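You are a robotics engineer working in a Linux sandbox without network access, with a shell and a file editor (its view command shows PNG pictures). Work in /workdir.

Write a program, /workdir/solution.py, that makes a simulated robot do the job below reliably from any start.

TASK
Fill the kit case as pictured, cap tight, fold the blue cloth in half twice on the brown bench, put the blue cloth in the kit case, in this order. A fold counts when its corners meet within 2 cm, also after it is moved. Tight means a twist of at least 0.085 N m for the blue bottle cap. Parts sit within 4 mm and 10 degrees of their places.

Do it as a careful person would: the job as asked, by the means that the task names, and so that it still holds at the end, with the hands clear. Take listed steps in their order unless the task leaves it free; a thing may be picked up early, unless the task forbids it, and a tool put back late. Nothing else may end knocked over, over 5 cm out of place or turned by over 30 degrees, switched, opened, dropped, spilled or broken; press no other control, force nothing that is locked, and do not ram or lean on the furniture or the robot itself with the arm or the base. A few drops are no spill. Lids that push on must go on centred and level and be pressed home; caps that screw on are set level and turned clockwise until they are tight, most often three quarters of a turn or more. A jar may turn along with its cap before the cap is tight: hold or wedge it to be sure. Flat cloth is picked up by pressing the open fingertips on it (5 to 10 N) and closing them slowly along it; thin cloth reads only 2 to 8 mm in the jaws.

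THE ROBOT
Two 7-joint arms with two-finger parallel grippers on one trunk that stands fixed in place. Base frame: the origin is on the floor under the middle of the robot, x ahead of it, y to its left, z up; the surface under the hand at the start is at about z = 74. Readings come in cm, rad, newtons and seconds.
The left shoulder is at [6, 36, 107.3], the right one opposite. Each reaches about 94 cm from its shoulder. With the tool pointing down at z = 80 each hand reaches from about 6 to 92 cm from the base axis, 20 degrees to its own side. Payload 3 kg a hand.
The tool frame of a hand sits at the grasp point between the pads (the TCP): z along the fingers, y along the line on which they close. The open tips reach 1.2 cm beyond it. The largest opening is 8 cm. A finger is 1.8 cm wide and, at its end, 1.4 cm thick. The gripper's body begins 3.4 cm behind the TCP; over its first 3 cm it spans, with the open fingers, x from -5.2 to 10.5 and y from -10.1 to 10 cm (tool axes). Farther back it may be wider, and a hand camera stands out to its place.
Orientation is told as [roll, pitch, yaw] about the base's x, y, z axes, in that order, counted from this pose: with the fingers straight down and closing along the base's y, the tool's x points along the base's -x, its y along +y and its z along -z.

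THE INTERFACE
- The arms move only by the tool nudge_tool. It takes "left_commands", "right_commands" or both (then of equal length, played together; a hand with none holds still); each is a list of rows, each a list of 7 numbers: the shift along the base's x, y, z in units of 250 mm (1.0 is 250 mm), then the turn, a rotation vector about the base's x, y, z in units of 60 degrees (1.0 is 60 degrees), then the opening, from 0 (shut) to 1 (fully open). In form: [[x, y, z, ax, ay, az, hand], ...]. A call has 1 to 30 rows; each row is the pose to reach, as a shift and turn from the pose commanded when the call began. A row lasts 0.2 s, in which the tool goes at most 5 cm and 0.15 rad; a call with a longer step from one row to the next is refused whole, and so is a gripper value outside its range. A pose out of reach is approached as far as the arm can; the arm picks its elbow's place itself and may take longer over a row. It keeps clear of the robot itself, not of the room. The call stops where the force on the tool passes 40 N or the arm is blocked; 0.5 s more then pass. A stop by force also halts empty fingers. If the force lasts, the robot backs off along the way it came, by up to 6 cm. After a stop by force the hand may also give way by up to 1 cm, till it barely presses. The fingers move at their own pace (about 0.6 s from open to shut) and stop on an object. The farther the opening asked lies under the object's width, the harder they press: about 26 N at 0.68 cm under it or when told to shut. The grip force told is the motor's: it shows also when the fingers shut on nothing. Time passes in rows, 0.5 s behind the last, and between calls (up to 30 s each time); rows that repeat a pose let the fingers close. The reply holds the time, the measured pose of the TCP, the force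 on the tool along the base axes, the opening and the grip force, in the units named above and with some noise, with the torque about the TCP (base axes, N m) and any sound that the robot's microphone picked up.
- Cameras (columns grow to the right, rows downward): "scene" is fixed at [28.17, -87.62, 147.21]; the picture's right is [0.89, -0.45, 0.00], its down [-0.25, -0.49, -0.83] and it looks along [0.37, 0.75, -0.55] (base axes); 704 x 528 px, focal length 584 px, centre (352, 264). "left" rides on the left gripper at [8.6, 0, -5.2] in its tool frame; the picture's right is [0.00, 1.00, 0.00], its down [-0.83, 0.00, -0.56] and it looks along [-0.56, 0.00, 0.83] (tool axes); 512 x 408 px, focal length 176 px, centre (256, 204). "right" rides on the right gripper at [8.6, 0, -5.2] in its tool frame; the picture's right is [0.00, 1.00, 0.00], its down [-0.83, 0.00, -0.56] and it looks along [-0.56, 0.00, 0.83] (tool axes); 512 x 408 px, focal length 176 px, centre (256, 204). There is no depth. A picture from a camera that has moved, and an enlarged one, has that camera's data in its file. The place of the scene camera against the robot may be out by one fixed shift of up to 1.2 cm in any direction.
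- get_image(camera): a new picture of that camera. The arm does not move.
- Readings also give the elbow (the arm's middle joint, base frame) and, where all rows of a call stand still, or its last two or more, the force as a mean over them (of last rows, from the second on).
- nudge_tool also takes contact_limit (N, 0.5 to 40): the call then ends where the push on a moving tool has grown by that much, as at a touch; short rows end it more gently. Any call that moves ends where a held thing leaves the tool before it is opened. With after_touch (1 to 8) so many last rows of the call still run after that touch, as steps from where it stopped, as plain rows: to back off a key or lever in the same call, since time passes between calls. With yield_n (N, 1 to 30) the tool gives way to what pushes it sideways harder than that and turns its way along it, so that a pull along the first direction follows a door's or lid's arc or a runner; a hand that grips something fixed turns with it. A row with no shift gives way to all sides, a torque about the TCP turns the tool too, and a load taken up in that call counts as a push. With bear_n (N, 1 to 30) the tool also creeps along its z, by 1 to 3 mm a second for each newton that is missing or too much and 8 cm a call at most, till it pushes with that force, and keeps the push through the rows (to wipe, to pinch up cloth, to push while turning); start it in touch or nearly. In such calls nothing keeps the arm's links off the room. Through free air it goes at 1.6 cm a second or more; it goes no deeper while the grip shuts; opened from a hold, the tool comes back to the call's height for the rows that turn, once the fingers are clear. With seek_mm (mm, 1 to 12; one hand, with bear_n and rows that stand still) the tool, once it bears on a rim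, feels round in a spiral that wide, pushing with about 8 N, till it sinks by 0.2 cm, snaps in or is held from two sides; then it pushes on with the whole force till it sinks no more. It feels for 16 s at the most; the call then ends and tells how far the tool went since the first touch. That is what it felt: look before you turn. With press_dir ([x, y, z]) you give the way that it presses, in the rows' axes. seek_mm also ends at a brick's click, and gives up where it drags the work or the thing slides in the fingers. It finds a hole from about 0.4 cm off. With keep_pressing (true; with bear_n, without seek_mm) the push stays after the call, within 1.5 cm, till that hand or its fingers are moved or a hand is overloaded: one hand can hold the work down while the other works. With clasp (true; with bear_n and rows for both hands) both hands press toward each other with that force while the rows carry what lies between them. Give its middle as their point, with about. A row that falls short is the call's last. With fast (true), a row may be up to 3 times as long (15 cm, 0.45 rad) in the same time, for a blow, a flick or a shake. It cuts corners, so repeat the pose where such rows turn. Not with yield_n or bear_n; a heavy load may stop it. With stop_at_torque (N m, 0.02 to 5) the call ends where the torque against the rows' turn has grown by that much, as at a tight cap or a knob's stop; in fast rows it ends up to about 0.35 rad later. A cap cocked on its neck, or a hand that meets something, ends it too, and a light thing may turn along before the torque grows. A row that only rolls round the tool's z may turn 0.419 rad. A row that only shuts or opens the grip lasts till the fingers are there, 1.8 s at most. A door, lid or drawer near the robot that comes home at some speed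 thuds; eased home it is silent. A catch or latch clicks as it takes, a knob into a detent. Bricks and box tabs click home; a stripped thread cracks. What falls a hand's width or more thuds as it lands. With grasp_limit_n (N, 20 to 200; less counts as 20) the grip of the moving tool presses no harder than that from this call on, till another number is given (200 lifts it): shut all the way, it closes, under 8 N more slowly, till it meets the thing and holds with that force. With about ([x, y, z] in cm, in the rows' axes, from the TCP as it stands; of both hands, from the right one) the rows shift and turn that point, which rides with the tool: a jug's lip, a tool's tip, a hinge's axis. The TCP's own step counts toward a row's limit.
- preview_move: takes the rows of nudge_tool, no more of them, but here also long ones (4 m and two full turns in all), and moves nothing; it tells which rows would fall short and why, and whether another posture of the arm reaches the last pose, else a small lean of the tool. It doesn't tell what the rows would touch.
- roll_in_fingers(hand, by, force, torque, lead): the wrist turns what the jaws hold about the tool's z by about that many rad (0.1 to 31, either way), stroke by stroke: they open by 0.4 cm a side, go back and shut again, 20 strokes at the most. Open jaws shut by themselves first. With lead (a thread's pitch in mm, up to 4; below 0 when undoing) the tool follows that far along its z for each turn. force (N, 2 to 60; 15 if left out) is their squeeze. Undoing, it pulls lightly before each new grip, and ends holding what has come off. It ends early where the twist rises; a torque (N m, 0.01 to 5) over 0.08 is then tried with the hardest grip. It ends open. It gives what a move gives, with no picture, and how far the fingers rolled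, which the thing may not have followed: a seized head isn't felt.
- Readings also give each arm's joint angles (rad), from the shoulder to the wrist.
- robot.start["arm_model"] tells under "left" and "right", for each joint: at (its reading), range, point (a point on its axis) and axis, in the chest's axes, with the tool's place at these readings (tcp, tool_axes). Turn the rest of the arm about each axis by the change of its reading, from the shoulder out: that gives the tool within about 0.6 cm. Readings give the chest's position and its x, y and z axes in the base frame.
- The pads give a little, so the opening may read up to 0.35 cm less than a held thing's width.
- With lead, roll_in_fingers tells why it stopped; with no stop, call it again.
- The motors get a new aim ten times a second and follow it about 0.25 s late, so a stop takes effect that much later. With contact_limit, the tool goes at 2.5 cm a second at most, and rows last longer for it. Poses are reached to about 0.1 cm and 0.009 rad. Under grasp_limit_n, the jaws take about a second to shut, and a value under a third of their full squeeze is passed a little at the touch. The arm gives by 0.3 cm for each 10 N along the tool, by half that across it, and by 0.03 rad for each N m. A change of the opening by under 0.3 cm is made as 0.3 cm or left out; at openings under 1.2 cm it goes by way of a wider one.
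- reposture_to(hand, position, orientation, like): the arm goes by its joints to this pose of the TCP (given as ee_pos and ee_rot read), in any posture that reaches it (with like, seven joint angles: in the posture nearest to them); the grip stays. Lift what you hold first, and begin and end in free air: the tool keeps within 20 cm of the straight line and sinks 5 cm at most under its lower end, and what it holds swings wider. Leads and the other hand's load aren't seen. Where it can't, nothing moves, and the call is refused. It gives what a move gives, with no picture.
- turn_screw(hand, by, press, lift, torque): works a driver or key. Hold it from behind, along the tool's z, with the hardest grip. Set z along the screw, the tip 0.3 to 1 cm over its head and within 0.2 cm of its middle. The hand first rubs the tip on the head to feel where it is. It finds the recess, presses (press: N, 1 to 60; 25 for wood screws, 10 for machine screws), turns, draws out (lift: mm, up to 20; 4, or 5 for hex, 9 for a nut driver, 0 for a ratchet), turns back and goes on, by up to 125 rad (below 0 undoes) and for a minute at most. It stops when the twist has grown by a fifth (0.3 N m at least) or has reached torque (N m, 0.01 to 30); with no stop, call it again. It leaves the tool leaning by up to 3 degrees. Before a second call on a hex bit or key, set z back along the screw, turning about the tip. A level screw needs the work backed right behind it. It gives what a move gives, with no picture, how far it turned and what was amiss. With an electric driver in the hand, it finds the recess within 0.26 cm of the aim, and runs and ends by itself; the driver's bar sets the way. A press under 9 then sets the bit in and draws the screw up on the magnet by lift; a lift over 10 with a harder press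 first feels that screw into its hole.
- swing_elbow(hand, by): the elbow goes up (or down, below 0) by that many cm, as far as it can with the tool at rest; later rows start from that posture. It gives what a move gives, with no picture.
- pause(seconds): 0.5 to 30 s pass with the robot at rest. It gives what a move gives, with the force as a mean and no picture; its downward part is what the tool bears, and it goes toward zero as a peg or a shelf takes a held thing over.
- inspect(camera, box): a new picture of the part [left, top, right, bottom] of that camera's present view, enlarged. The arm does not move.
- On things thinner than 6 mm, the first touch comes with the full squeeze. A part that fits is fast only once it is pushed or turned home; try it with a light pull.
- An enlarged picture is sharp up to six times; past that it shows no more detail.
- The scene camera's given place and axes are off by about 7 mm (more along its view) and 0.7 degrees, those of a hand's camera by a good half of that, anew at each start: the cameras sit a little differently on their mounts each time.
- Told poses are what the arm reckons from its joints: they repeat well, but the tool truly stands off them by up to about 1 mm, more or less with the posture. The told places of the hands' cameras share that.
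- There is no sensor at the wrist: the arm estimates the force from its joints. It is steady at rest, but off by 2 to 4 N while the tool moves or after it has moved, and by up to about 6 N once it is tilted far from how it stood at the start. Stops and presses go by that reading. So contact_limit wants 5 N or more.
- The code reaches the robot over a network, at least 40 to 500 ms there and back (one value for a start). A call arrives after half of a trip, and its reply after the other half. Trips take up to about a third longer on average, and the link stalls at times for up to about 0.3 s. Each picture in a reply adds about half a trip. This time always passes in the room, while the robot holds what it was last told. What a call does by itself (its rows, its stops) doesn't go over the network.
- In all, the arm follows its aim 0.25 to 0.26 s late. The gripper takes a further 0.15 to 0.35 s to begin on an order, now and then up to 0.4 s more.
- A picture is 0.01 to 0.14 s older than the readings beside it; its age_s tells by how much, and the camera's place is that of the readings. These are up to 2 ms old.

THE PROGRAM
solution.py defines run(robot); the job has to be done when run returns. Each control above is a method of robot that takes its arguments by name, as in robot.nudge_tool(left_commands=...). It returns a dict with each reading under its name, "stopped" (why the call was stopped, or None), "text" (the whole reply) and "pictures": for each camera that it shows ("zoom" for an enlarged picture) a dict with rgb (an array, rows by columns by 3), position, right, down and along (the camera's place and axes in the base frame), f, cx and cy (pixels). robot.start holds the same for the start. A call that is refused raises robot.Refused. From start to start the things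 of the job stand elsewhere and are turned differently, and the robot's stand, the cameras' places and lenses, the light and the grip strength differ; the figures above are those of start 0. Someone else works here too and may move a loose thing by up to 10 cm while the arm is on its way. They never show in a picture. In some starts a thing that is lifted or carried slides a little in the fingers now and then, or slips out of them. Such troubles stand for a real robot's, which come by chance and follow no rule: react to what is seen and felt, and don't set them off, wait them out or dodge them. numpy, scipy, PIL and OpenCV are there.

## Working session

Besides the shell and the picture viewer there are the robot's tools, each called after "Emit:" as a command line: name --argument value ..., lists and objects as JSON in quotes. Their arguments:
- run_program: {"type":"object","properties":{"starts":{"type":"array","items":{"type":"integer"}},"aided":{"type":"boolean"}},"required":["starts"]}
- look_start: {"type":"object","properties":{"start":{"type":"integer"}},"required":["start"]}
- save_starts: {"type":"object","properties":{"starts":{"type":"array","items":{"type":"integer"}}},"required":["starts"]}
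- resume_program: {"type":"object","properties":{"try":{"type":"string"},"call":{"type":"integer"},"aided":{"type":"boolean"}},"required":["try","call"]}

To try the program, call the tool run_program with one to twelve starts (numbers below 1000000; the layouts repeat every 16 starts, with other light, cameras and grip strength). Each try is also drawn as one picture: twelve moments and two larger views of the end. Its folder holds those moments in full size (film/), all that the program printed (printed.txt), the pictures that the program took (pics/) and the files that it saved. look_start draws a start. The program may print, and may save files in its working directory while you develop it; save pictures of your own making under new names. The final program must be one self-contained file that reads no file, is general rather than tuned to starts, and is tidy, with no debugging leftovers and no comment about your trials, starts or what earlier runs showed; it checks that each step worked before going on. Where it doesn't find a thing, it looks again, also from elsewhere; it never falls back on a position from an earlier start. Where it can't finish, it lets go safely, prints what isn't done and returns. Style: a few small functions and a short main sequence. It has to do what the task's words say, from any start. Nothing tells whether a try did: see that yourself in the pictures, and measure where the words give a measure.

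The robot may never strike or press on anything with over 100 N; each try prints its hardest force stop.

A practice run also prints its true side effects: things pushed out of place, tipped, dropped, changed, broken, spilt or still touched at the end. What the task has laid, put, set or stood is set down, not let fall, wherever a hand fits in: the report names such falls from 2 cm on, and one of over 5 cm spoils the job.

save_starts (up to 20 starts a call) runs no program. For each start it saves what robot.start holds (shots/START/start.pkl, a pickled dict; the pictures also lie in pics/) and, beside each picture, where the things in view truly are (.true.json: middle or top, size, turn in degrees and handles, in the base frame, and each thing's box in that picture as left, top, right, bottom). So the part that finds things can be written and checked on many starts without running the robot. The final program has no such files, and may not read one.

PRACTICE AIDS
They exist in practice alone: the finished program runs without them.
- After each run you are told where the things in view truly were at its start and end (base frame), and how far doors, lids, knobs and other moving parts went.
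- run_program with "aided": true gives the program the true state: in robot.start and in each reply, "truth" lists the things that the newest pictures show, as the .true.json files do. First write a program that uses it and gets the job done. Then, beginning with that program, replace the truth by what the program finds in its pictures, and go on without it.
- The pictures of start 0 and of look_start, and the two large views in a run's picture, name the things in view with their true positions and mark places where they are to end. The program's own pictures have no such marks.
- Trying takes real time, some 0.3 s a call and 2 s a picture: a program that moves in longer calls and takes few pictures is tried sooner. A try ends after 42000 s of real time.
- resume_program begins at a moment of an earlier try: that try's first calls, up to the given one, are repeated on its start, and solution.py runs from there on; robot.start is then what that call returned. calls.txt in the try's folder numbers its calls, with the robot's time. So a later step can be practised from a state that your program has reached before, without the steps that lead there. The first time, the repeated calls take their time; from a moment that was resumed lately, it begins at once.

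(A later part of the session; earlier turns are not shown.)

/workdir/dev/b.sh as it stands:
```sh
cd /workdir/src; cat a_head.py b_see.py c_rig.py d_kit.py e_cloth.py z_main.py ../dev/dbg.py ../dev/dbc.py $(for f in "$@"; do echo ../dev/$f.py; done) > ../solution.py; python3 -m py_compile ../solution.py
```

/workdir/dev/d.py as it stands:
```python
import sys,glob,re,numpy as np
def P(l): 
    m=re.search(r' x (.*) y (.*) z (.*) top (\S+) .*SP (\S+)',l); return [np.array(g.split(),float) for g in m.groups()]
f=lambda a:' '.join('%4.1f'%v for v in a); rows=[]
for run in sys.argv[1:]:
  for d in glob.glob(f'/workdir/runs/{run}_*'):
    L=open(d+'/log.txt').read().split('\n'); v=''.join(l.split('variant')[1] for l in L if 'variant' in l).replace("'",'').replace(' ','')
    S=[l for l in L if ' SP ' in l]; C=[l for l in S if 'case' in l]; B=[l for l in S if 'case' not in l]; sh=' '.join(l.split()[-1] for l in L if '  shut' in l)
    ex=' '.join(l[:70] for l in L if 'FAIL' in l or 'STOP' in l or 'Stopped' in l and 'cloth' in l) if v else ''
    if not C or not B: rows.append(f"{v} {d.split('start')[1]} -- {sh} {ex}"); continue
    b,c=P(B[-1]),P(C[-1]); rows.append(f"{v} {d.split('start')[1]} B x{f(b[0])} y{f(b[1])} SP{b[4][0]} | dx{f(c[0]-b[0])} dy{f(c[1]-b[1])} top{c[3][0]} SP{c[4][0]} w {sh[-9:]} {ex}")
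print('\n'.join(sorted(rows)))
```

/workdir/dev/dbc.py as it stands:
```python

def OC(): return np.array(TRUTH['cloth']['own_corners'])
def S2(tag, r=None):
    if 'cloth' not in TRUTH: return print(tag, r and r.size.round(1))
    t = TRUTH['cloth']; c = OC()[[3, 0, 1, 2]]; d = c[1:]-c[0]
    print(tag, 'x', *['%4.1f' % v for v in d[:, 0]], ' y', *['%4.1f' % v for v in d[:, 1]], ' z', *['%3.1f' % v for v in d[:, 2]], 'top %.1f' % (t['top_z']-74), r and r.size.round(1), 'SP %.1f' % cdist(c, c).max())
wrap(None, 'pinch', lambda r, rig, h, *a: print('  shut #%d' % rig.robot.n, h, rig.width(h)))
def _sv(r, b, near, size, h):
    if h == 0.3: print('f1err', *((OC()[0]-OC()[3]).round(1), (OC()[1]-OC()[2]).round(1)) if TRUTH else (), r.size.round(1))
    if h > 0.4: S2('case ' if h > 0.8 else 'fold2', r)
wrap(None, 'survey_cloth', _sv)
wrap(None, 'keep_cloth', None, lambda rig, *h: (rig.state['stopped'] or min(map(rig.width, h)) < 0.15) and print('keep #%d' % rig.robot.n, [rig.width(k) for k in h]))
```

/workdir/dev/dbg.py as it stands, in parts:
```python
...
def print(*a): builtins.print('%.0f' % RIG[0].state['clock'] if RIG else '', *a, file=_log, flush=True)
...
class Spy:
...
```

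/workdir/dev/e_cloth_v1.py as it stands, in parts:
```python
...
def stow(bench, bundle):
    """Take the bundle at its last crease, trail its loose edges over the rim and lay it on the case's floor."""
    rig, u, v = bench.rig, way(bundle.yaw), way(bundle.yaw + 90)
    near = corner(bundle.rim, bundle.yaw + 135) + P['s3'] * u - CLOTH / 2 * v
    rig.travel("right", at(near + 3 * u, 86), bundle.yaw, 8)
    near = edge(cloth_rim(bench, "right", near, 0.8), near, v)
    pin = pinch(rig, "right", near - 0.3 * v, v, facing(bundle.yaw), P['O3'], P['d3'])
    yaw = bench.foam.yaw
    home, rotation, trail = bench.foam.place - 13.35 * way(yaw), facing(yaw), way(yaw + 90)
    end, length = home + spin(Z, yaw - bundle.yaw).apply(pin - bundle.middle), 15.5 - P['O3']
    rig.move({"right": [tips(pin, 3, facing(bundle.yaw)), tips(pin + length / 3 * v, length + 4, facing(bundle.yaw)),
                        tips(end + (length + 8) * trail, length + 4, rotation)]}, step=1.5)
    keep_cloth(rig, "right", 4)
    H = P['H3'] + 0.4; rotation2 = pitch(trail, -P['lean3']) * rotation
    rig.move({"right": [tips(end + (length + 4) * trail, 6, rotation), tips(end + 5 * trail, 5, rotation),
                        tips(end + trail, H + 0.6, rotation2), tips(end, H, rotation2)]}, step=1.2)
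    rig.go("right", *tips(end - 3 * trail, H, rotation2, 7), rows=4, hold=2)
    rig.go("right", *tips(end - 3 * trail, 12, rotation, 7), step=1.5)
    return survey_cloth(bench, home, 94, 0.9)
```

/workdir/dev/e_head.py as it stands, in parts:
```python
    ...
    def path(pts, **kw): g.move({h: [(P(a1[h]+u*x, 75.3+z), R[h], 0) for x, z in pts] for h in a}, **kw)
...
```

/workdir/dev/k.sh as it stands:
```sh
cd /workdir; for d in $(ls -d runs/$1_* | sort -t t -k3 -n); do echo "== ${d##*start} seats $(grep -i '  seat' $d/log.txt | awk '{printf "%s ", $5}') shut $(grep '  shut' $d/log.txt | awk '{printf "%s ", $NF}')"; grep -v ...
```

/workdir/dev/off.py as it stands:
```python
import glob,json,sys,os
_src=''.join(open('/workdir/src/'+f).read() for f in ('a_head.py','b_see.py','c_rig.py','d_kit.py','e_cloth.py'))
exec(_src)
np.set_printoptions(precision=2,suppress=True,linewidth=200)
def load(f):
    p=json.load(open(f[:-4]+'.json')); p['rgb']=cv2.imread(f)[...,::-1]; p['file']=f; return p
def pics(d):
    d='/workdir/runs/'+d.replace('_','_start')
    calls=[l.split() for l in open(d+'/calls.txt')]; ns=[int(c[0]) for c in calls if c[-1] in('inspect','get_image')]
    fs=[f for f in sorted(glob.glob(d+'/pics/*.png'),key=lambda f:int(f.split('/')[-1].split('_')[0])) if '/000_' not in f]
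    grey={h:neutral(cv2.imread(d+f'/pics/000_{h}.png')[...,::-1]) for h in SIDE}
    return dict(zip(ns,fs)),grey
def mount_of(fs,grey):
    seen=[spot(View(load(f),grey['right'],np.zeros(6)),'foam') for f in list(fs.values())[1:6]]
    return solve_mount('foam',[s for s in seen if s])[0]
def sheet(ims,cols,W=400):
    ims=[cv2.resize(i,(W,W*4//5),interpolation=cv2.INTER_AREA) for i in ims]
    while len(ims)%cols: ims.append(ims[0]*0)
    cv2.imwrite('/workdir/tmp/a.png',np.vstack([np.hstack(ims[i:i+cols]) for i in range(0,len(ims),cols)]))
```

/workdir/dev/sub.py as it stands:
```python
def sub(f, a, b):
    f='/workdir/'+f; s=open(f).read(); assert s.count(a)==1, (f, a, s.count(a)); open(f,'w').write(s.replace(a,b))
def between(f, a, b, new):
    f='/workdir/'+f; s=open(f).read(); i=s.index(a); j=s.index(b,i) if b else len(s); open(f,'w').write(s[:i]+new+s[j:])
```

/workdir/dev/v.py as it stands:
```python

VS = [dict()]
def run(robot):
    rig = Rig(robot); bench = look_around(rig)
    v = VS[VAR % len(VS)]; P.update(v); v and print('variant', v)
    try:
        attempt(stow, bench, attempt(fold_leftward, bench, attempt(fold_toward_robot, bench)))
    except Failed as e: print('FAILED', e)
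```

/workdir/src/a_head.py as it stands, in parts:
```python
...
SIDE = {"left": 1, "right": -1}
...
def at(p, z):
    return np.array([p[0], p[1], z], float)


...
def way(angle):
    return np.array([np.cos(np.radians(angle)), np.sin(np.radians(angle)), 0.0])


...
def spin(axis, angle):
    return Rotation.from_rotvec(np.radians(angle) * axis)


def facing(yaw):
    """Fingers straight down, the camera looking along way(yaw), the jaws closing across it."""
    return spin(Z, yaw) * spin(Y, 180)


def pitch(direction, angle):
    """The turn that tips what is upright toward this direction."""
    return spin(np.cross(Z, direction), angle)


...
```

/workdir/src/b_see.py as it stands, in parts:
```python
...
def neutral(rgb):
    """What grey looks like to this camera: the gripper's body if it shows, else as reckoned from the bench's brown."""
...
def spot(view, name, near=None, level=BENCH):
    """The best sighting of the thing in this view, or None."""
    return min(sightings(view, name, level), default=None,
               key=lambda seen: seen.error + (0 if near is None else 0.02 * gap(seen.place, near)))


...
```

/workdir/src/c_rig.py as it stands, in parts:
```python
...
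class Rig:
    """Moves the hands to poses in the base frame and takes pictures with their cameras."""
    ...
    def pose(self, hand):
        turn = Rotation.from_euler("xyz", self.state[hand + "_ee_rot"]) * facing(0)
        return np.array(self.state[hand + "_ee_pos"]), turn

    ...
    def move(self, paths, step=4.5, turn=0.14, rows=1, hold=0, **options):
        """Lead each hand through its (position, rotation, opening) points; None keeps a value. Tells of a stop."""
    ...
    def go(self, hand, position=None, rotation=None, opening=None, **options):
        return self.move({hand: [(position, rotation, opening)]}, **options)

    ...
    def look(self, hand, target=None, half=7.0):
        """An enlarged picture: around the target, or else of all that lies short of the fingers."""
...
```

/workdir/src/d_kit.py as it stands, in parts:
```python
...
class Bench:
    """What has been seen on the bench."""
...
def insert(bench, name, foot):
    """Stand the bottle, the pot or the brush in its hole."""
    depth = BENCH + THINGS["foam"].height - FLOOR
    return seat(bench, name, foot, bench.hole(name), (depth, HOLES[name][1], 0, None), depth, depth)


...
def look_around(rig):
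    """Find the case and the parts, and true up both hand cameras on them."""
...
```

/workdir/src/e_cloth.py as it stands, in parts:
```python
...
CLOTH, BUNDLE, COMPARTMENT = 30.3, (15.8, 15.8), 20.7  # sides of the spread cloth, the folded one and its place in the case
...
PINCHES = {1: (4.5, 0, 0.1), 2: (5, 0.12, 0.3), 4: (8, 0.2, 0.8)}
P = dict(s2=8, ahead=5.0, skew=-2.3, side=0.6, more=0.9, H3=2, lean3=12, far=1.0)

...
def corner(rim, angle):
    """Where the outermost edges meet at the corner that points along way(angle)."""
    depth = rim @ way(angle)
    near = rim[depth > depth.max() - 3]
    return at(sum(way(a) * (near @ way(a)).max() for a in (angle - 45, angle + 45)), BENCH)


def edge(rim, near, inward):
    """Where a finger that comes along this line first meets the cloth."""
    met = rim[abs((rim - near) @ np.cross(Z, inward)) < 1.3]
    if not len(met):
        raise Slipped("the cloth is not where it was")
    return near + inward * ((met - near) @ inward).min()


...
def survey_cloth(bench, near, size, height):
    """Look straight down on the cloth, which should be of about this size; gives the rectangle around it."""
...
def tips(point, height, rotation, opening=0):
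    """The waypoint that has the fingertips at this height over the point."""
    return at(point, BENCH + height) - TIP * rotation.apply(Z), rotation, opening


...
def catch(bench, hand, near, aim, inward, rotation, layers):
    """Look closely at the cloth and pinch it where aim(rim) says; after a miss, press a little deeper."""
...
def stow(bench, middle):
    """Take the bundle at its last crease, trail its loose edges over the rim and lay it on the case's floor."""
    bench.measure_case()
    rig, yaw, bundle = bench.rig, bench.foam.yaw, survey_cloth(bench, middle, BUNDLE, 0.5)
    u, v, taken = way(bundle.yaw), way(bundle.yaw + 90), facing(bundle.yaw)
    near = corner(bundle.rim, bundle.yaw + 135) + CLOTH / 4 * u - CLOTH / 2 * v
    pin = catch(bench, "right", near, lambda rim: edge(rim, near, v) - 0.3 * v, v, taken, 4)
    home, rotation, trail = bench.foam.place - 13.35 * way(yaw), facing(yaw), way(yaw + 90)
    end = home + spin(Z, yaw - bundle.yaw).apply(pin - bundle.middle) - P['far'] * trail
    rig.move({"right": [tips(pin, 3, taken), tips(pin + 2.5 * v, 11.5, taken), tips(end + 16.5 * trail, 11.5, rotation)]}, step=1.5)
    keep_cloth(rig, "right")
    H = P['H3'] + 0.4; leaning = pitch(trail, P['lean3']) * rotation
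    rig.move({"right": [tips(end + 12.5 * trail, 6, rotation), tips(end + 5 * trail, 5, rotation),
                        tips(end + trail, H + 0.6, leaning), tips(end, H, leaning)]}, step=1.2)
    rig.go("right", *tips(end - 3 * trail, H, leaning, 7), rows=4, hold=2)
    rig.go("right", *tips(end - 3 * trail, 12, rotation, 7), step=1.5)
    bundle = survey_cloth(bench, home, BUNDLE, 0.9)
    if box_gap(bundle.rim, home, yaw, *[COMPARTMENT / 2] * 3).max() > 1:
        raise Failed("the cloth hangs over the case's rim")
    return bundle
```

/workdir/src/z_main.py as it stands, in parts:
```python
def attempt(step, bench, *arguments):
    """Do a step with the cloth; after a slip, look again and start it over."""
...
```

View /workdir/tmp/a.png

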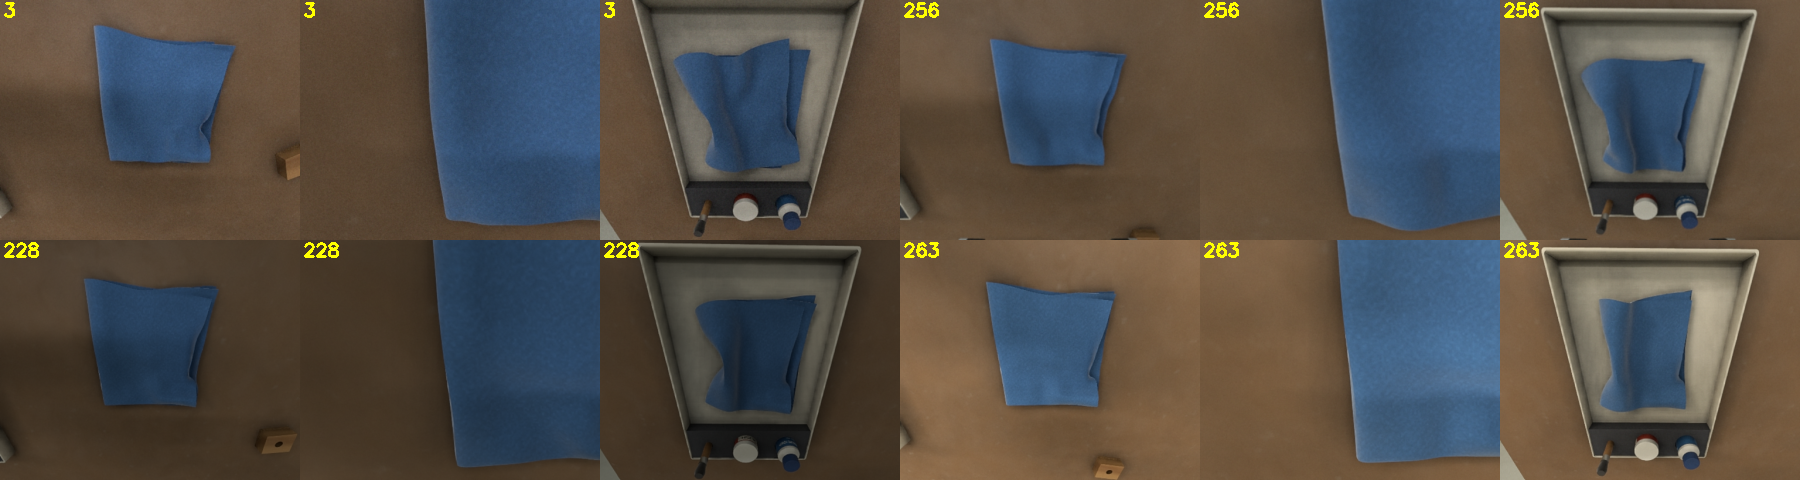

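```bash
cd /workdir && cat > /tmp/t.py <<'EOF'
import sys; sys.path.insert(0,'/workdir/dev')
from off import *
M={s:mount_of(*pics('068_%d'%s)).round(3).tolist() for s in (252,246,240,250,243,248)}
open('/workdir/dev/m.py','w').write('\nMOUNTS = %r\n'%M)
EOF
python3 /tmp/t.py
cat > dev/h0.py <<'EOF'

RUN, START = map(int, re.findall(r'(\d+)_start(\d+)', os.getcwd())[-1])
def _resume_init(s, robot):
    s.robot = Spy(robot); s.state = robot.start if 'left_ee_pos' in robot.start else s.robot.pause(seconds=0.5)
    s.aim = {hand: (*s.pose(hand), 8.0) for hand in SIDE}; s.sounds = ""
    s.mount = {hand: np.zeros(6) for hand in SIDE}; RIG.append(s); s.mount['right'] = np.array(MOUNTS.get(START, np.zeros(6)))
    s.robot.start = {'pictures': {hand: s.robot.get_image(camera=hand)["pictures"][hand] for hand in SIDE}}
    s.grey = {hand: neutral(s.robot.start["pictures"][hand]["rgb"]) for hand in SIDE}
Rig.__init__ = _resume_init
EOF
sh dev/b.sh m h0 h5
```

```text
(no output)
```

Emit:
resume_program --try "068_start252" --call 92 --aided true

```text
start 252: the program ran to its end; ended at 224 s after 24 calls; force stops 0; side effects: none; picture: runs/074_start252/film.png
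truly, at the start (base frame, cm): silver dip bottle middle [64.6, 27.9, 77.6], turned -18.0 degrees; red polish pot middle [48.7, 21.5, 76.1], turned 161.0 degrees; round brush middle [70.7, 20.5, 79.2], turned 67.0 degrees; blue bottle cap middle [58.5, 32.6, 74.8], turned -101.0 degrees; white pot lid middle [44.9, 28.4, 74.5], turned -148.0 degrees; blue cloth middle [49.7, -7.0, 74.0], its own corners [[31.3, 5.4, 74.1], [37.2, -24.3, 74.1], [67.1, -18.9, 74.1], [61.2, 10.8, 74.1]], 100% lying open; brown bench top [64.0, -7.0, 74.0], turned -90.0 degrees; kit case top [46.0, -37.0, 74.4], turned -90.0 degrees; brush block middle [70.7, 20.5, 75.2], turned -113.0 degrees; kit case middle [49.0, -37.0, 75.5], turned -90.0 degrees; care kit leaflet middle [84.4, -12.3, 87.3], turned -87.0 degrees
truly, at the end (base frame, cm): silver dip bottle middle [64.6, 27.9, 77.6], turned -18.0 degrees; red polish pot middle [48.7, 21.5, 76.1], turned 161.0 degrees; round brush middle [70.7, 20.5, 79.2], turned 67.0 degrees; blue bottle cap middle [58.5, 32.6, 74.8], turned -101.0 degrees; white pot lid middle [44.9, 28.4, 74.5], turned -148.0 degrees; blue cloth middle [46.6, -36.8, 75.2], its own corners [[39.2, -30.2, 75.2], [39.2, -30.6, 75.6], [39.0, -31.8, 75.5], [41.1, -27.8, 74.5]], 26% lying open; brown bench top [64.0, -7.0, 74.0], turned -90.0 degrees; kit case top [46.0, -37.0, 74.4], turned -90.0 degrees; kit case middle [49.0, -37.0, 75.5], turned -90.0 degrees
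```

Emit:
resume_program --try "068_start246" --call 100 --aided true

```text
start 246: the program ran to its end; ended at 262 s after 24 calls; force stops 0; side effects: none; picture: runs/075_start246/film.png
truly, at the start (base frame, cm): silver dip bottle middle [42.4, 17.3, 77.6], turned 95.0 degrees; red polish pot middle [47.6, 25.9, 76.1], turned 19.0 degrees; round brush middle [65.8, 28.7, 79.2], turned 113.0 degrees; blue bottle cap middle [33.7, 19.5, 74.8], turned 112.0 degrees; white pot lid middle [74.8, 17.6, 74.5], turned -156.0 degrees; blue cloth middle [42.4, -1.1, 74.0], its own corners [[26.3, 14.2, 74.1], [27.1, -16.1, 74.1], [57.5, -15.8, 74.1], [56.7, 14.4, 74.1]], 100% lying open; brown bench top [59.0, -2.0, 74.0], turned -90.0 degrees; kit case top [41.0, -32.0, 74.4], turned -90.0 degrees; care kit leaflet middle [77.3, -9.7, 87.3], turned -85.0 degrees; brush block middle [65.8, 28.7, 75.2], turned -67.0 degrees; kit case middle [44.0, -32.0, 75.5], turned -90.0 degrees
truly, at the end (base frame, cm): silver dip bottle middle [42.4, 17.3, 77.6], turned 94.0 degrees; red polish pot middle [47.6, 25.9, 76.1], turned 19.0 degrees; round brush middle [65.8, 28.7, 79.2], turned 113.0 degrees; white pot lid middle [74.8, 17.6, 74.5], turned -156.0 degrees; blue cloth middle [41.3, -31.5, 75.3], its own corners [[34.6, -24.5, 74.9], [34.7, -24.7, 75.0], [33.9, -26.0, 75.2], [34.2, -24.7, 74.5]], 24% lying open; brown bench top [59.0, -2.0, 74.0], turned -90.0 degrees; kit case top [41.0, -32.0, 74.4], turned -90.0 degrees; kit case middle [44.0, -32.0, 75.5], turned -90.0 degrees; care kit leaflet middle [77.3, -9.7, 87.3], turned -85.0 degrees; brush block middle [65.8, 28.7, 75.2], turned -67.0 degrees
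```

```bash
cd /workdir && sh dev/k.sh 074; sh dev/k.sh 075; cat > dev/lastn.py <<'EOF'
import sys; sys.path.insert(0,'/workdir/dev')
import glob,cv2,numpy as np
n=int(sys.argv[1]); W=min(400,1800//n); rows=[]
for r in sys.argv[2:]:
    for d in sorted(glob.glob(f'/workdir/runs/{r}_*')):
        fs=sorted(glob.glob(d+'/pics/*.png'),key=lambda f:int(f.split('/')[-1].split('_')[0]))[-n:]
        rows.append(np.hstack([cv2.resize(cv2.imread(f),(W,W*4//5),interpolation=cv2.INTER_AREA) for f in fs]))
cv2.imwrite('/workdir/tmp/a.png',np.vstack(rows))
EOF
python3 dev/lastn.py 6 074 075
```

```text
== 252 seats  shut 0.43 
fold2 x  0.2 -0.1  0.2  y  0.0 -0.1 -0.6  z 0.6 0.8 0.9 top 4.1 [15.5 15.4] SP 1.1
[37.9  9.1 74.1]
pinched [37.6  9.3 74.1] [0.1 0.1 0.5] [ 0.2  0.3 -0.4] [0.5 0.9 0.9]
up3 [37.6  8.9 74.1] [0.1 0.2 0.6] [ 0.3  0.3 -0.6] [0.6 0.6 0.7]
hang [ 41.4 -21.1  74.1] [-1.1 -1.3 -1.7] [1.1 2.  2.1] [1.9 2.6 3.9]
rim [ 41.  -23.1  74.7] [-1.7 -1.9 -1.9] [-1.4 -1.8 -3. ] [3.1 3.3 3.1]
down [ 41.1 -27.   74.5] [-1.9 -1.9 -1.9] [-2.4 -2.7 -3.9] [0.7 1.  0.9]
free [ 41.1 -27.8  74.5] [-1.9 -1.9 -2.1] [-2.4 -2.8 -4. ] [0.7 1.1 1. ]
== 246 seats  shut 0.33 
fold2 x  1.2  0.8  0.1  y  0.4  0.4 -0.2  z 0.4 0.4 0.4 top 3.3 [16.4 15.9] SP 1.3
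[33.2 12.  74.1]
pinched [32.9 12.5 74.1] [1.  0.7 0.2] [ 0.9  0.9 -0.2] [0.4 0.4 0.5]
up3 [33.  12.  74.1] [1.  0.8 0.1] [ 1.   0.8 -0.5] [0.4 0.4 0.3]
hang [ 34.4 -15.8  76.4] [1.1 1.1 0.1] [0.7 0.8 1.3] [-0.5  0.   1.4]
rim [ 34.1 -19.6  77.1] [ 0.5  0.6 -0.1] [ 0.2 -0.1 -1.3] [0.3 0.4 0.4]
down [ 34.2 -24.4  74.5] [ 0.4  0.5 -0.1] [ 0.2 -0.1 -1.3] [0.4 0.5 0.6]
free [ 34.2 -24.7  74.5] [ 0.4  0.5 -0.3] [ 0.2  0.  -1.3] [0.4 0.5 0.7]
```

View /workdir/tmp/a.png

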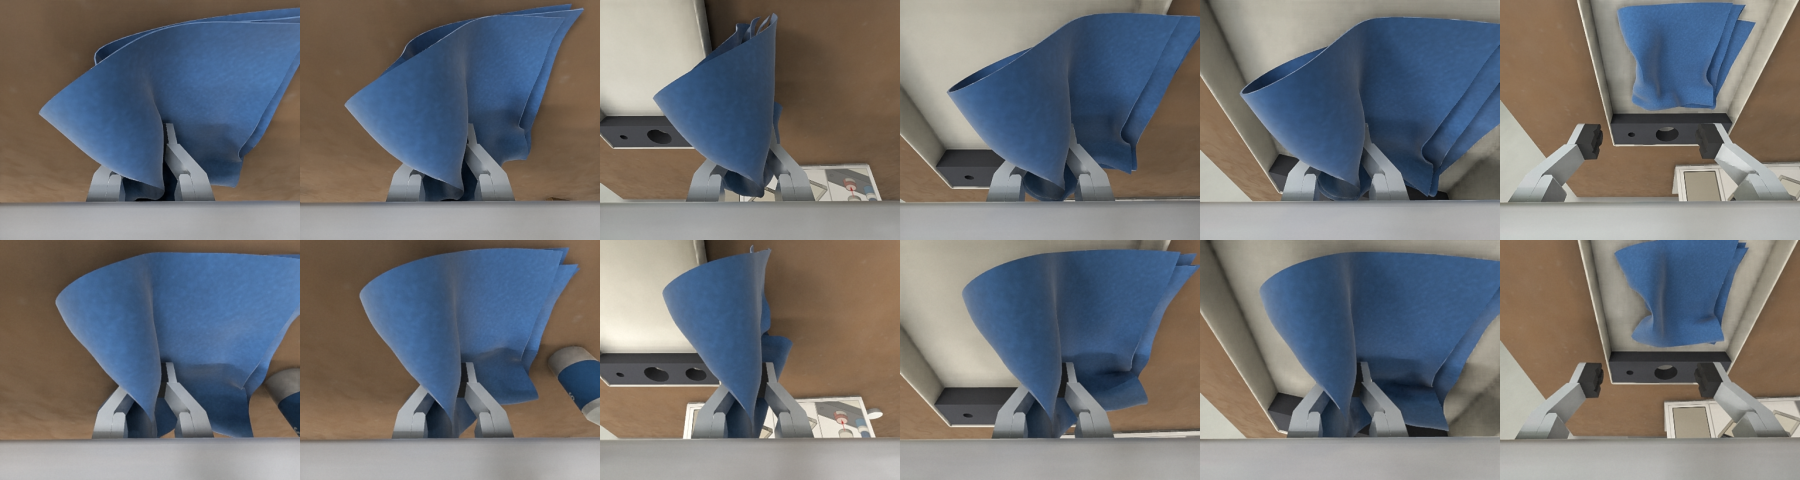

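```bash
cd /workdir && cat > dev/h5.py <<'EOF'

def peek(rig, tag):
    rig.look('right', rig.pose('right')[0] - 2 * Z, 12)
    c = OC()[[3, 0, 1, 2]]; print(tag, *(c[1:] - c[0]).T, 'SP %.1f' % cdist(c, c).max())
def run(robot):
    V = dict(s=7.6, span=8, depth=0.2, tilt=0, e=0.3, lean=12, H=2.4); V.update(VS[(RUN - R0) % len(VS)]); print(VS[(RUN - R0) % len(VS)])
    PINCHES[4] = (V['span'], V['depth'], 0.8)
    rig = Rig(robot); bench = Bench(rig); bench.foam = spot(rig.look('right'), 'foam')
    yaw, bundle = bench.foam.yaw, survey_cloth(bench, bench.foam.place + (-14, 38, 0), BUNDLE, 0.4)
    u, v, taken = way(bundle.yaw), way(bundle.yaw + 90), facing(bundle.yaw)
    near = corner(bundle.rim, bundle.yaw + 135) + V['s'] * u - CLOTH / 2 * v
    pin = catch(bench, "right", near, lambda rim: edge(rim, near, v) - V['e'] * v, v, pitch(v, V['tilt']) * taken, 4); rig.look('right', pin - 4 * u, 10)
    home, rotation, trail = bench.foam.place - 13.35 * way(yaw), facing(yaw), way(yaw + 90)
    end = home + spin(Z, yaw - bundle.yaw).apply(pin - bundle.middle) - P['far'] * trail; L = 8 - V['span']
    rig.move({"right": [tips(pin, 3, taken), tips(pin + 2.5 * v, 11.5 + L, taken), tips(end + (16.5 + L) * trail, 11.5 + L, rotation)]}, step=1.5); peek(rig, 'hang')
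    H = V['H']; leaning = pitch(trail, V['lean']) * rotation; early = leaning if V['lean'] > 15 else rotation
    rig.move({"right": [tips(end + (12.5 + L) * trail, 6, early), tips(end + 5 * trail, 5, early), tips(end + trail, H + 0.6, leaning), tips(end, H, leaning)]}, step=1.2)
    rig.go("right", *tips(end - 3 * trail, H, leaning, 7), rows=4, hold=2)
    rig.go("right", *tips(end - 3 * trail, 12, rotation, 7), step=1.5); peek(rig, 'free')
_mv = Rig.move
def _m(s, paths, **k):
    r = _mv(s, paths, **k)
    if k.get('hold') == 3 and 'contact_limit' in k: print('F', s.state['right_contact_force'], 'z %.2f' % s.pose('right')[0][2], r[:16])
    return r
Rig.move = _m
EOF
cat > dev/vs.py <<'EOF'

R0 = 76; VS = [dict(depth=0.35), dict(tilt=-1.5), dict(tilt=1.5), dict(s=5.5), dict(span=5.5), dict(span=4, tilt=-2)]
EOF
cat > dev/j.sh <<'EOF'
cd /workdir; for r in $(seq -f %03g $1 $2); do echo "$r $(ls -d runs/${r}_* | sed 's/.*start//') $(cat runs/${r}_*/log.txt | cut -d' ' -f2- | tr '\n' ' ' | sed 's/  */ /g; s/\[ /[/g; s/ \]/]/g; s/shut #[0-9]* [a-z]*/w/g')"; done
EOF
sh dev/b.sh m h0 vs h5
```

```text
(no output)
```

Emit:
resume_program --try "068_start252" --call 92 --aided true

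```text
start 252: the program ran to its end; ended at 223 s after 19 calls; force stops 0; side effects: none; picture: runs/076_start252/film.png
truly, at the start (base frame, cm): silver dip bottle middle [64.6, 27.9, 77.6], turned -18.0 degrees; red polish pot middle [48.7, 21.5, 76.1], turned 161.0 degrees; round brush middle [70.7, 20.5, 79.2], turned 67.0 degrees; blue bottle cap middle [58.5, 32.6, 74.8], turned -101.0 degrees; white pot lid middle [44.9, 28.4, 74.5], turned -148.0 degrees; blue cloth middle [49.7, -7.0, 74.0], its own corners [[31.3, 5.4, 74.1], [37.2, -24.3, 74.1], [67.1, -18.9, 74.1], [61.2, 10.8, 74.1]], 100% lying open; brown bench top [64.0, -7.0, 74.0], turned -90.0 degrees; kit case top [46.0, -37.0, 74.4], turned -90.0 degrees; brush block middle [70.7, 20.5, 75.2], turned -113.0 degrees; kit case middle [49.0, -37.0, 75.5], turned -90.0 degrees; care kit leaflet middle [84.4, -12.3, 87.3], turned -87.0 degrees
truly, at the end (base frame, cm): silver dip bottle middle [64.6, 27.9, 77.6], turned -18.0 degrees; red polish pot middle [48.7, 21.5, 76.1], turned 161.0 degrees; round brush middle [70.7, 20.5, 79.2], turned 67.0 degrees; blue bottle cap middle [58.5, 32.6, 74.8], turned -101.0 degrees; white pot lid middle [44.9, 28.4, 74.5], turned -148.0 degrees; blue cloth middle [46.3, -36.7, 75.2], its own corners [[38.8, -30.1, 75.0], [39.1, -30.2, 75.2], [39.0, -31.4, 75.3], [39.3, -29.5, 74.5]], 23% lying open; brown bench top [64.0, -7.0, 74.0], turned -90.0 degrees; kit case top [46.0, -37.0, 74.4], turned -90.0 degrees; kit case middle [49.0, -37.0, 75.5], turned -90.0 degrees
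```

Emit:
resume_program --try "068_start252" --call 92 --aided true

```text
start 252: the program ran to its end; ended at 223 s after 19 calls; force stops 0; side effects: none; picture: runs/077_start252/film.png
truly, at the start (base frame, cm): silver dip bottle middle [64.6, 27.9, 77.6], turned -18.0 degrees; red polish pot middle [48.7, 21.5, 76.1], turned 161.0 degrees; round brush middle [70.7, 20.5, 79.2], turned 67.0 degrees; blue bottle cap middle [58.5, 32.6, 74.8], turned -101.0 degrees; white pot lid middle [44.9, 28.4, 74.5], turned -148.0 degrees; blue cloth middle [49.7, -7.0, 74.0], its own corners [[31.3, 5.4, 74.1], [37.2, -24.3, 74.1], [67.1, -18.9, 74.1], [61.2, 10.8, 74.1]], 100% lying open; brown bench top [64.0, -7.0, 74.0], turned -90.0 degrees; kit case top [46.0, -37.0, 74.4], turned -90.0 degrees; brush block middle [70.7, 20.5, 75.2], turned -113.0 degrees; kit case middle [49.0, -37.0, 75.5], turned -90.0 degrees; care kit leaflet middle [84.4, -12.3, 87.3], turned -87.0 degrees
truly, at the end (base frame, cm): silver dip bottle middle [64.6, 27.9, 77.6], turned -18.0 degrees; red polish pot middle [48.7, 21.5, 76.1], turned 161.0 degrees; round brush middle [70.7, 20.5, 79.2], turned 67.0 degrees; blue bottle cap middle [58.5, 32.6, 74.8], turned -101.0 degrees; white pot lid middle [44.9, 28.4, 74.5], turned -148.0 degrees; blue cloth middle [46.1, -36.9, 75.2], its own corners [[38.8, -29.7, 74.9], [39.1, -30.3, 75.8], [38.6, -31.8, 75.7], [38.7, -30.2, 74.5]], 24% lying open; brown bench top [64.0, -7.0, 74.0], turned -90.0 degrees; kit case top [46.0, -37.0, 74.4], turned -90.0 degrees; kit case middle [49.0, -37.0, 75.5], turned -90.0 degrees
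```

Emit:
resume_program --try "068_start252" --call 92 --aided true

```text
start 252: the program ran to its end; ended at 224 s after 19 calls; force stops 0; side effects: none; picture: runs/078_start252/film.png
truly, at the start (base frame, cm): silver dip bottle middle [64.6, 27.9, 77.6], turned -18.0 degrees; red polish pot middle [48.7, 21.5, 76.1], turned 161.0 degrees; round brush middle [70.7, 20.5, 79.2], turned 67.0 degrees; blue bottle cap middle [58.5, 32.6, 74.8], turned -101.0 degrees; white pot lid middle [44.9, 28.4, 74.5], turned -148.0 degrees; blue cloth middle [49.7, -7.0, 74.0], its own corners [[31.3, 5.4, 74.1], [37.2, -24.3, 74.1], [67.1, -18.9, 74.1], [61.2, 10.8, 74.1]], 100% lying open; brown bench top [64.0, -7.0, 74.0], turned -90.0 degrees; kit case top [46.0, -37.0, 74.4], turned -90.0 degrees; brush block middle [70.7, 20.5, 75.2], turned -113.0 degrees; kit case middle [49.0, -37.0, 75.5], turned -90.0 degrees; care kit leaflet middle [84.4, -12.3, 87.3], turned -87.0 degrees
truly, at the end (base frame, cm): silver dip bottle middle [64.6, 27.9, 77.6], turned -18.0 degrees; red polish pot middle [48.7, 21.5, 76.1], turned 161.0 degrees; round brush middle [70.7, 20.5, 79.2], turned 67.0 degrees; blue bottle cap middle [58.5, 32.6, 74.8], turned -101.0 degrees; white pot lid middle [44.9, 28.4, 74.5], turned -148.0 degrees; blue cloth middle [46.1, -36.5, 75.3], its own corners [[39.1, -29.8, 75.2], [39.6, -29.7, 75.6], [39.4, -31.0, 75.5], [39.0, -29.5, 74.6]], 22% lying open; brown bench top [64.0, -7.0, 74.0], turned -90.0 degrees; kit case top [46.0, -37.0, 74.4], turned -90.0 degrees; kit case middle [49.0, -37.0, 75.5], turned -90.0 degrees
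```

Emit:
resume_program --try "068_start252" --call 92 --aided true

```text
start 252: the program ran to its end; ended at 223 s after 19 calls; force stops 0; side effects: none; picture: runs/079_start252/film.png
truly, at the start (base frame, cm): silver dip bottle middle [64.6, 27.9, 77.6], turned -18.0 degrees; red polish pot middle [48.7, 21.5, 76.1], turned 161.0 degrees; round brush middle [70.7, 20.5, 79.2], turned 67.0 degrees; blue bottle cap middle [58.5, 32.6, 74.8], turned -101.0 degrees; white pot lid middle [44.9, 28.4, 74.5], turned -148.0 degrees; blue cloth middle [49.7, -7.0, 74.0], its own corners [[31.3, 5.4, 74.1], [37.2, -24.3, 74.1], [67.1, -18.9, 74.1], [61.2, 10.8, 74.1]], 100% lying open; brown bench top [64.0, -7.0, 74.0], turned -90.0 degrees; kit case top [46.0, -37.0, 74.4], turned -90.0 degrees; brush block middle [70.7, 20.5, 75.2], turned -113.0 degrees; kit case middle [49.0, -37.0, 75.5], turned -90.0 degrees; care kit leaflet middle [84.4, -12.3, 87.3], turned -87.0 degrees
truly, at the end (base frame, cm): silver dip bottle middle [64.6, 27.9, 77.6], turned -18.0 degrees; red polish pot middle [48.7, 21.5, 76.1], turned 161.0 degrees; round brush middle [70.7, 20.5, 79.2], turned 67.0 degrees; blue bottle cap middle [58.5, 32.6, 74.8], turned -101.0 degrees; white pot lid middle [44.9, 28.4, 74.5], turned -148.0 degrees; blue cloth middle [45.9, -36.8, 75.3], its own corners [[38.6, -30.1, 74.8], [38.9, -30.1, 75.1], [38.7, -31.5, 75.2], [38.5, -30.2, 74.6]], 23% lying open; brown bench top [64.0, -7.0, 74.0], turned -90.0 degrees; kit case top [46.0, -37.0, 74.4], turned -90.0 degrees; kit case middle [49.0, -37.0, 75.5], turned -90.0 degrees
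```

Emit:
resume_program --try "068_start252" --call 92 --aided true

```text
start 252: the program ran to its end; ended at 222 s after 19 calls; force stops 0; side effects: none; picture: runs/080_start252/film.png
truly, at the start (base frame, cm): silver dip bottle middle [64.6, 27.9, 77.6], turned -18.0 degrees; red polish pot middle [48.7, 21.5, 76.1], turned 161.0 degrees; round brush middle [70.7, 20.5, 79.2], turned 67.0 degrees; blue bottle cap middle [58.5, 32.6, 74.8], turned -101.0 degrees; white pot lid middle [44.9, 28.4, 74.5], turned -148.0 degrees; blue cloth middle [49.7, -7.0, 74.0], its own corners [[31.3, 5.4, 74.1], [37.2, -24.3, 74.1], [67.1, -18.9, 74.1], [61.2, 10.8, 74.1]], 100% lying open; brown bench top [64.0, -7.0, 74.0], turned -90.0 degrees; kit case top [46.0, -37.0, 74.4], turned -90.0 degrees; brush block middle [70.7, 20.5, 75.2], turned -113.0 degrees; kit case middle [49.0, -37.0, 75.5], turned -90.0 degrees; care kit leaflet middle [84.4, -12.3, 87.3], turned -87.0 degrees
truly, at the end (base frame, cm): silver dip bottle middle [64.6, 27.9, 77.6], turned -18.0 degrees; red polish pot middle [48.7, 21.5, 76.1], turned 161.0 degrees; round brush middle [70.7, 20.5, 79.2], turned 67.0 degrees; blue bottle cap middle [58.5, 32.6, 74.8], turned -101.0 degrees; white pot lid middle [44.9, 28.4, 74.5], turned -148.0 degrees; blue cloth middle [47.3, -33.0, 75.5], its own corners [[48.9, -20.8, 74.1], [49.0, -22.2, 78.7], [40.6, -30.3, 76.3], [39.0, -26.6, 75.4]], 34% lying open; brown bench top [64.0, -7.0, 74.0], turned -90.0 degrees; kit case top [46.0, -37.0, 74.4], turned -90.0 degrees; kit case middle [49.0, -37.0, 75.5], turned -90.0 degrees
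```

Emit:
resume_program --try "068_start252" --call 92 --aided true

```text
start 252: the program ran to its end; ended at 222 s after 19 calls; force stops 0; side effects: none; picture: runs/081_start252/film.png
truly, at the start (base frame, cm): silver dip bottle middle [64.6, 27.9, 77.6], turned -18.0 degrees; red polish pot middle [48.7, 21.5, 76.1], turned 161.0 degrees; round brush middle [70.7, 20.5, 79.2], turned 67.0 degrees; blue bottle cap middle [58.5, 32.6, 74.8], turned -101.0 degrees; white pot lid middle [44.9, 28.4, 74.5], turned -148.0 degrees; blue cloth middle [49.7, -7.0, 74.0], its own corners [[31.3, 5.4, 74.1], [37.2, -24.3, 74.1], [67.1, -18.9, 74.1], [61.2, 10.8, 74.1]], 100% lying open; brown bench top [64.0, -7.0, 74.0], turned -90.0 degrees; kit case top [46.0, -37.0, 74.4], turned -90.0 degrees; brush block middle [70.7, 20.5, 75.2], turned -113.0 degrees; kit case middle [49.0, -37.0, 75.5], turned -90.0 degrees; care kit leaflet middle [84.4, -12.3, 87.3], turned -87.0 degrees
truly, at the end (base frame, cm): silver dip bottle middle [64.6, 27.9, 77.6], turned -18.0 degrees; red polish pot middle [48.7, 21.5, 76.1], turned 161.0 degrees; round brush middle [70.7, 20.5, 79.2], turned 67.0 degrees; blue bottle cap middle [58.5, 32.6, 74.8], turned -101.0 degrees; white pot lid middle [44.9, 28.4, 74.5], turned -148.0 degrees; blue cloth middle [47.2, -32.5, 75.7], its own corners [[51.8, -19.4, 74.1], [53.2, -20.8, 76.3], [37.1, -32.4, 76.1], [41.9, -28.0, 74.6]], 31% lying open; brown bench top [64.0, -7.0, 74.0], turned -90.0 degrees; kit case top [46.0, -37.0, 74.4], turned -90.0 degrees; kit case middle [49.0, -37.0, 75.5], turned -90.0 degrees
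```

```bash
cd /workdir && sh dev/j.sh 76 81; python3 dev/lastn.py 3 076 077 078 079 080 081; python3 -c "
import cv2,numpy as np
a=cv2.imread('tmp/a.png'); h=a.shape[0]//2; a=np.hstack([a[:h],a[h:]]); cv2.imwrite('tmp/a.png',cv2.resize(a,None,fx=.7,fy=.7,interpolation=cv2.INTER_AREA))"
```

```text
076 252 {'depth': 0.35} F [-1.0, -3.0, 4.6] z 75.46 w 0.47 hang [0. 0.5 0.1] [2.1 2.5 2.9] [1.1 1.3 3.] SP 4.2 free [-0.5 -0.2 -0.3] [-0.6 -0.7 -1.9] [0.5 0.7 0.8] SP 2.1 
077 252 {'tilt': -1.5} F [-0.2, -3.1, 6.9] z 75.44 w 0.43 hang [0.5 1. 0.5] [2. 3.9 4.1] [-0.3 0.5 2.1] SP 4.6 free [0.1 0.4 -0.1] [0.5 -0.1 -1.6] [0.4 1.3 1.2] SP 2.3 
078 252 {'tilt': 1.5} F [0.2, -3.7, 5.7] z 75.65 w 0.65 hang [0.9 1.2 1.1] [1.4 2.2 2.2] [0.1 0.6 1.8] SP 3.0 free [0.1 0.6 0.4] [-0.3 -0.2 -1.5] [0.6 1. 0.9] SP 1.8 
079 252 {'s': 5.5} F [-0.3, -2.3, 3.2] z 75.50 w 0.34 hang [0.5 0.7 0.5] [1.2 2.2 2.3] [-0.1 0.3 1.8] SP 3.0 free [0.1 0.4 0.2] [0.1 0.1 -1.3] [0.2 0.5 0.6] SP 1.5 
080 252 {'span': 5.5} F [-1.8, -2.3, 6.0] z 75.53 w 1.08 hang [9.5 9.5 3.9] [9.5 8.9 3.1] [0.6 1. 3.2] SP 13.4 free [9.9 10. 1.6] [5.8 4.4 -3.7] [-1.3 3.3 0.9] SP 12.8 
081 252 {'span': 4, 'tilt': -2} F [-1.3, -3.3, 3.5] z 75.45 w 0.74 hang [5.8 6. 0.4] [16. 15.6 5.1] [0. 0.8 3.] SP 17.0 free [9.9 11.3 -4.8] [8.6 7.2 -4.4] [-0.5 1.7 1.5] SP 19.8 
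```

View /workdir/tmp/a.png

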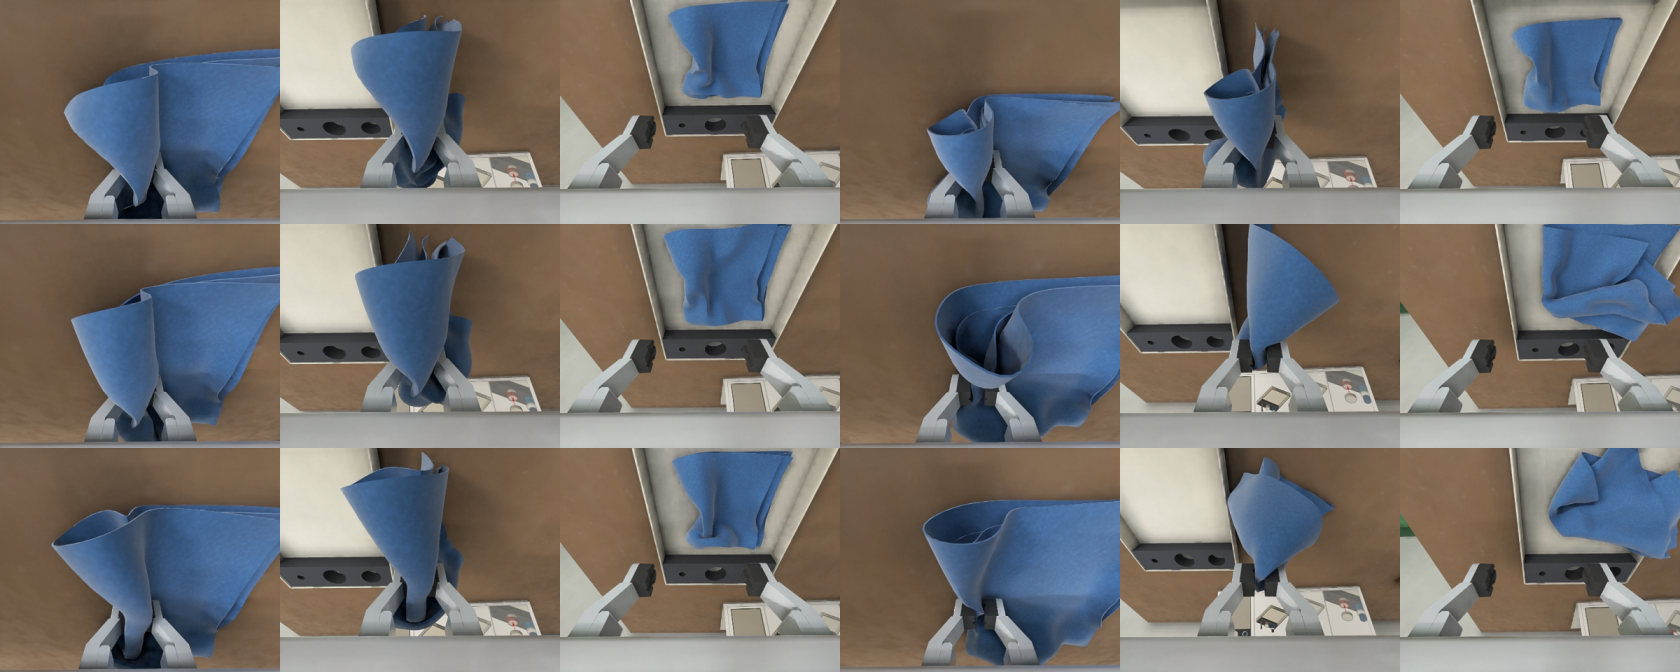

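```bash
cd /workdir && cat > /tmp/e.py <<'EOF'
import sys; sys.path.insert(0,'dev')
from sub import *
f='src/e_cloth.py'
between(f,'P = dict','\n\n',"P = dict(s2=8, ahead=5.3, skew=-2.6, side=0.6, more=0.7, H3=2, lean3=12, far=1.0, s3=5.5, t3=0.7)")
sub(f,"+ CLOTH / 4 * u - CLOTH / 2 * v","+ P['s3'] * u - CLOTH / 2 * v")
sub(f,"v, taken, 4)","v, pitch(v, P['t3']) * taken, 4)")
open('dev/v.py','w').write('''
VS = [dict(s3=5.5), dict(s3=4.5)]
def pats(bench, b, inset, tag, h=0.35):
    u, v = way(b.yaw), way(b.yaw + 90); p = corner(b.rim, b.yaw + 135) + inset[0] * u - inset[1] * v
    bench.rig.move({"right": [tips(p, k + 0.4, facing(0), 1.5) for k in (7, 5, 4, 3, 2, 1.3, 0.8, 0.5, h)]}, hold=3)
    bench.rig.go('right', at(b.middle + 4 * X, 92)); bench.rig.look('right'); S2(tag)
def run(robot):
    rig = Rig(robot); bench = look_around(rig)
    v = VS[VAR % len(VS)]; P.update(v); v and print('variant', v)
    try:
        b = attempt(stow, bench, attempt(fold_leftward, bench, attempt(fold_toward_robot, bench)))
        pats(bench, b, (3, 9.5), 'after'); pats(bench, b, (2, 2.5), 'after')
    except Failed as e: print('FAILED', e)
''')
sub('dev/d.py',"B=[l for l in S if 'case' not in l]","B=[l for l in S if 'fold2' in l]; A=' '.join(l.split()[-1] for l in S if 'after' in l)")
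sub('dev/d.py',"| dx{f(c[0]-b[0])} dy{f(c[1]-b[1])} top{c[3][0]} SP{c[4][0]}","| x{f(c[0])} y{f(c[1])} top{c[3][0]} SP{c[4][0]} {A}")
EOF
python3 /tmp/e.py; sh dev/b.sh v
```

```text
(no output)
```

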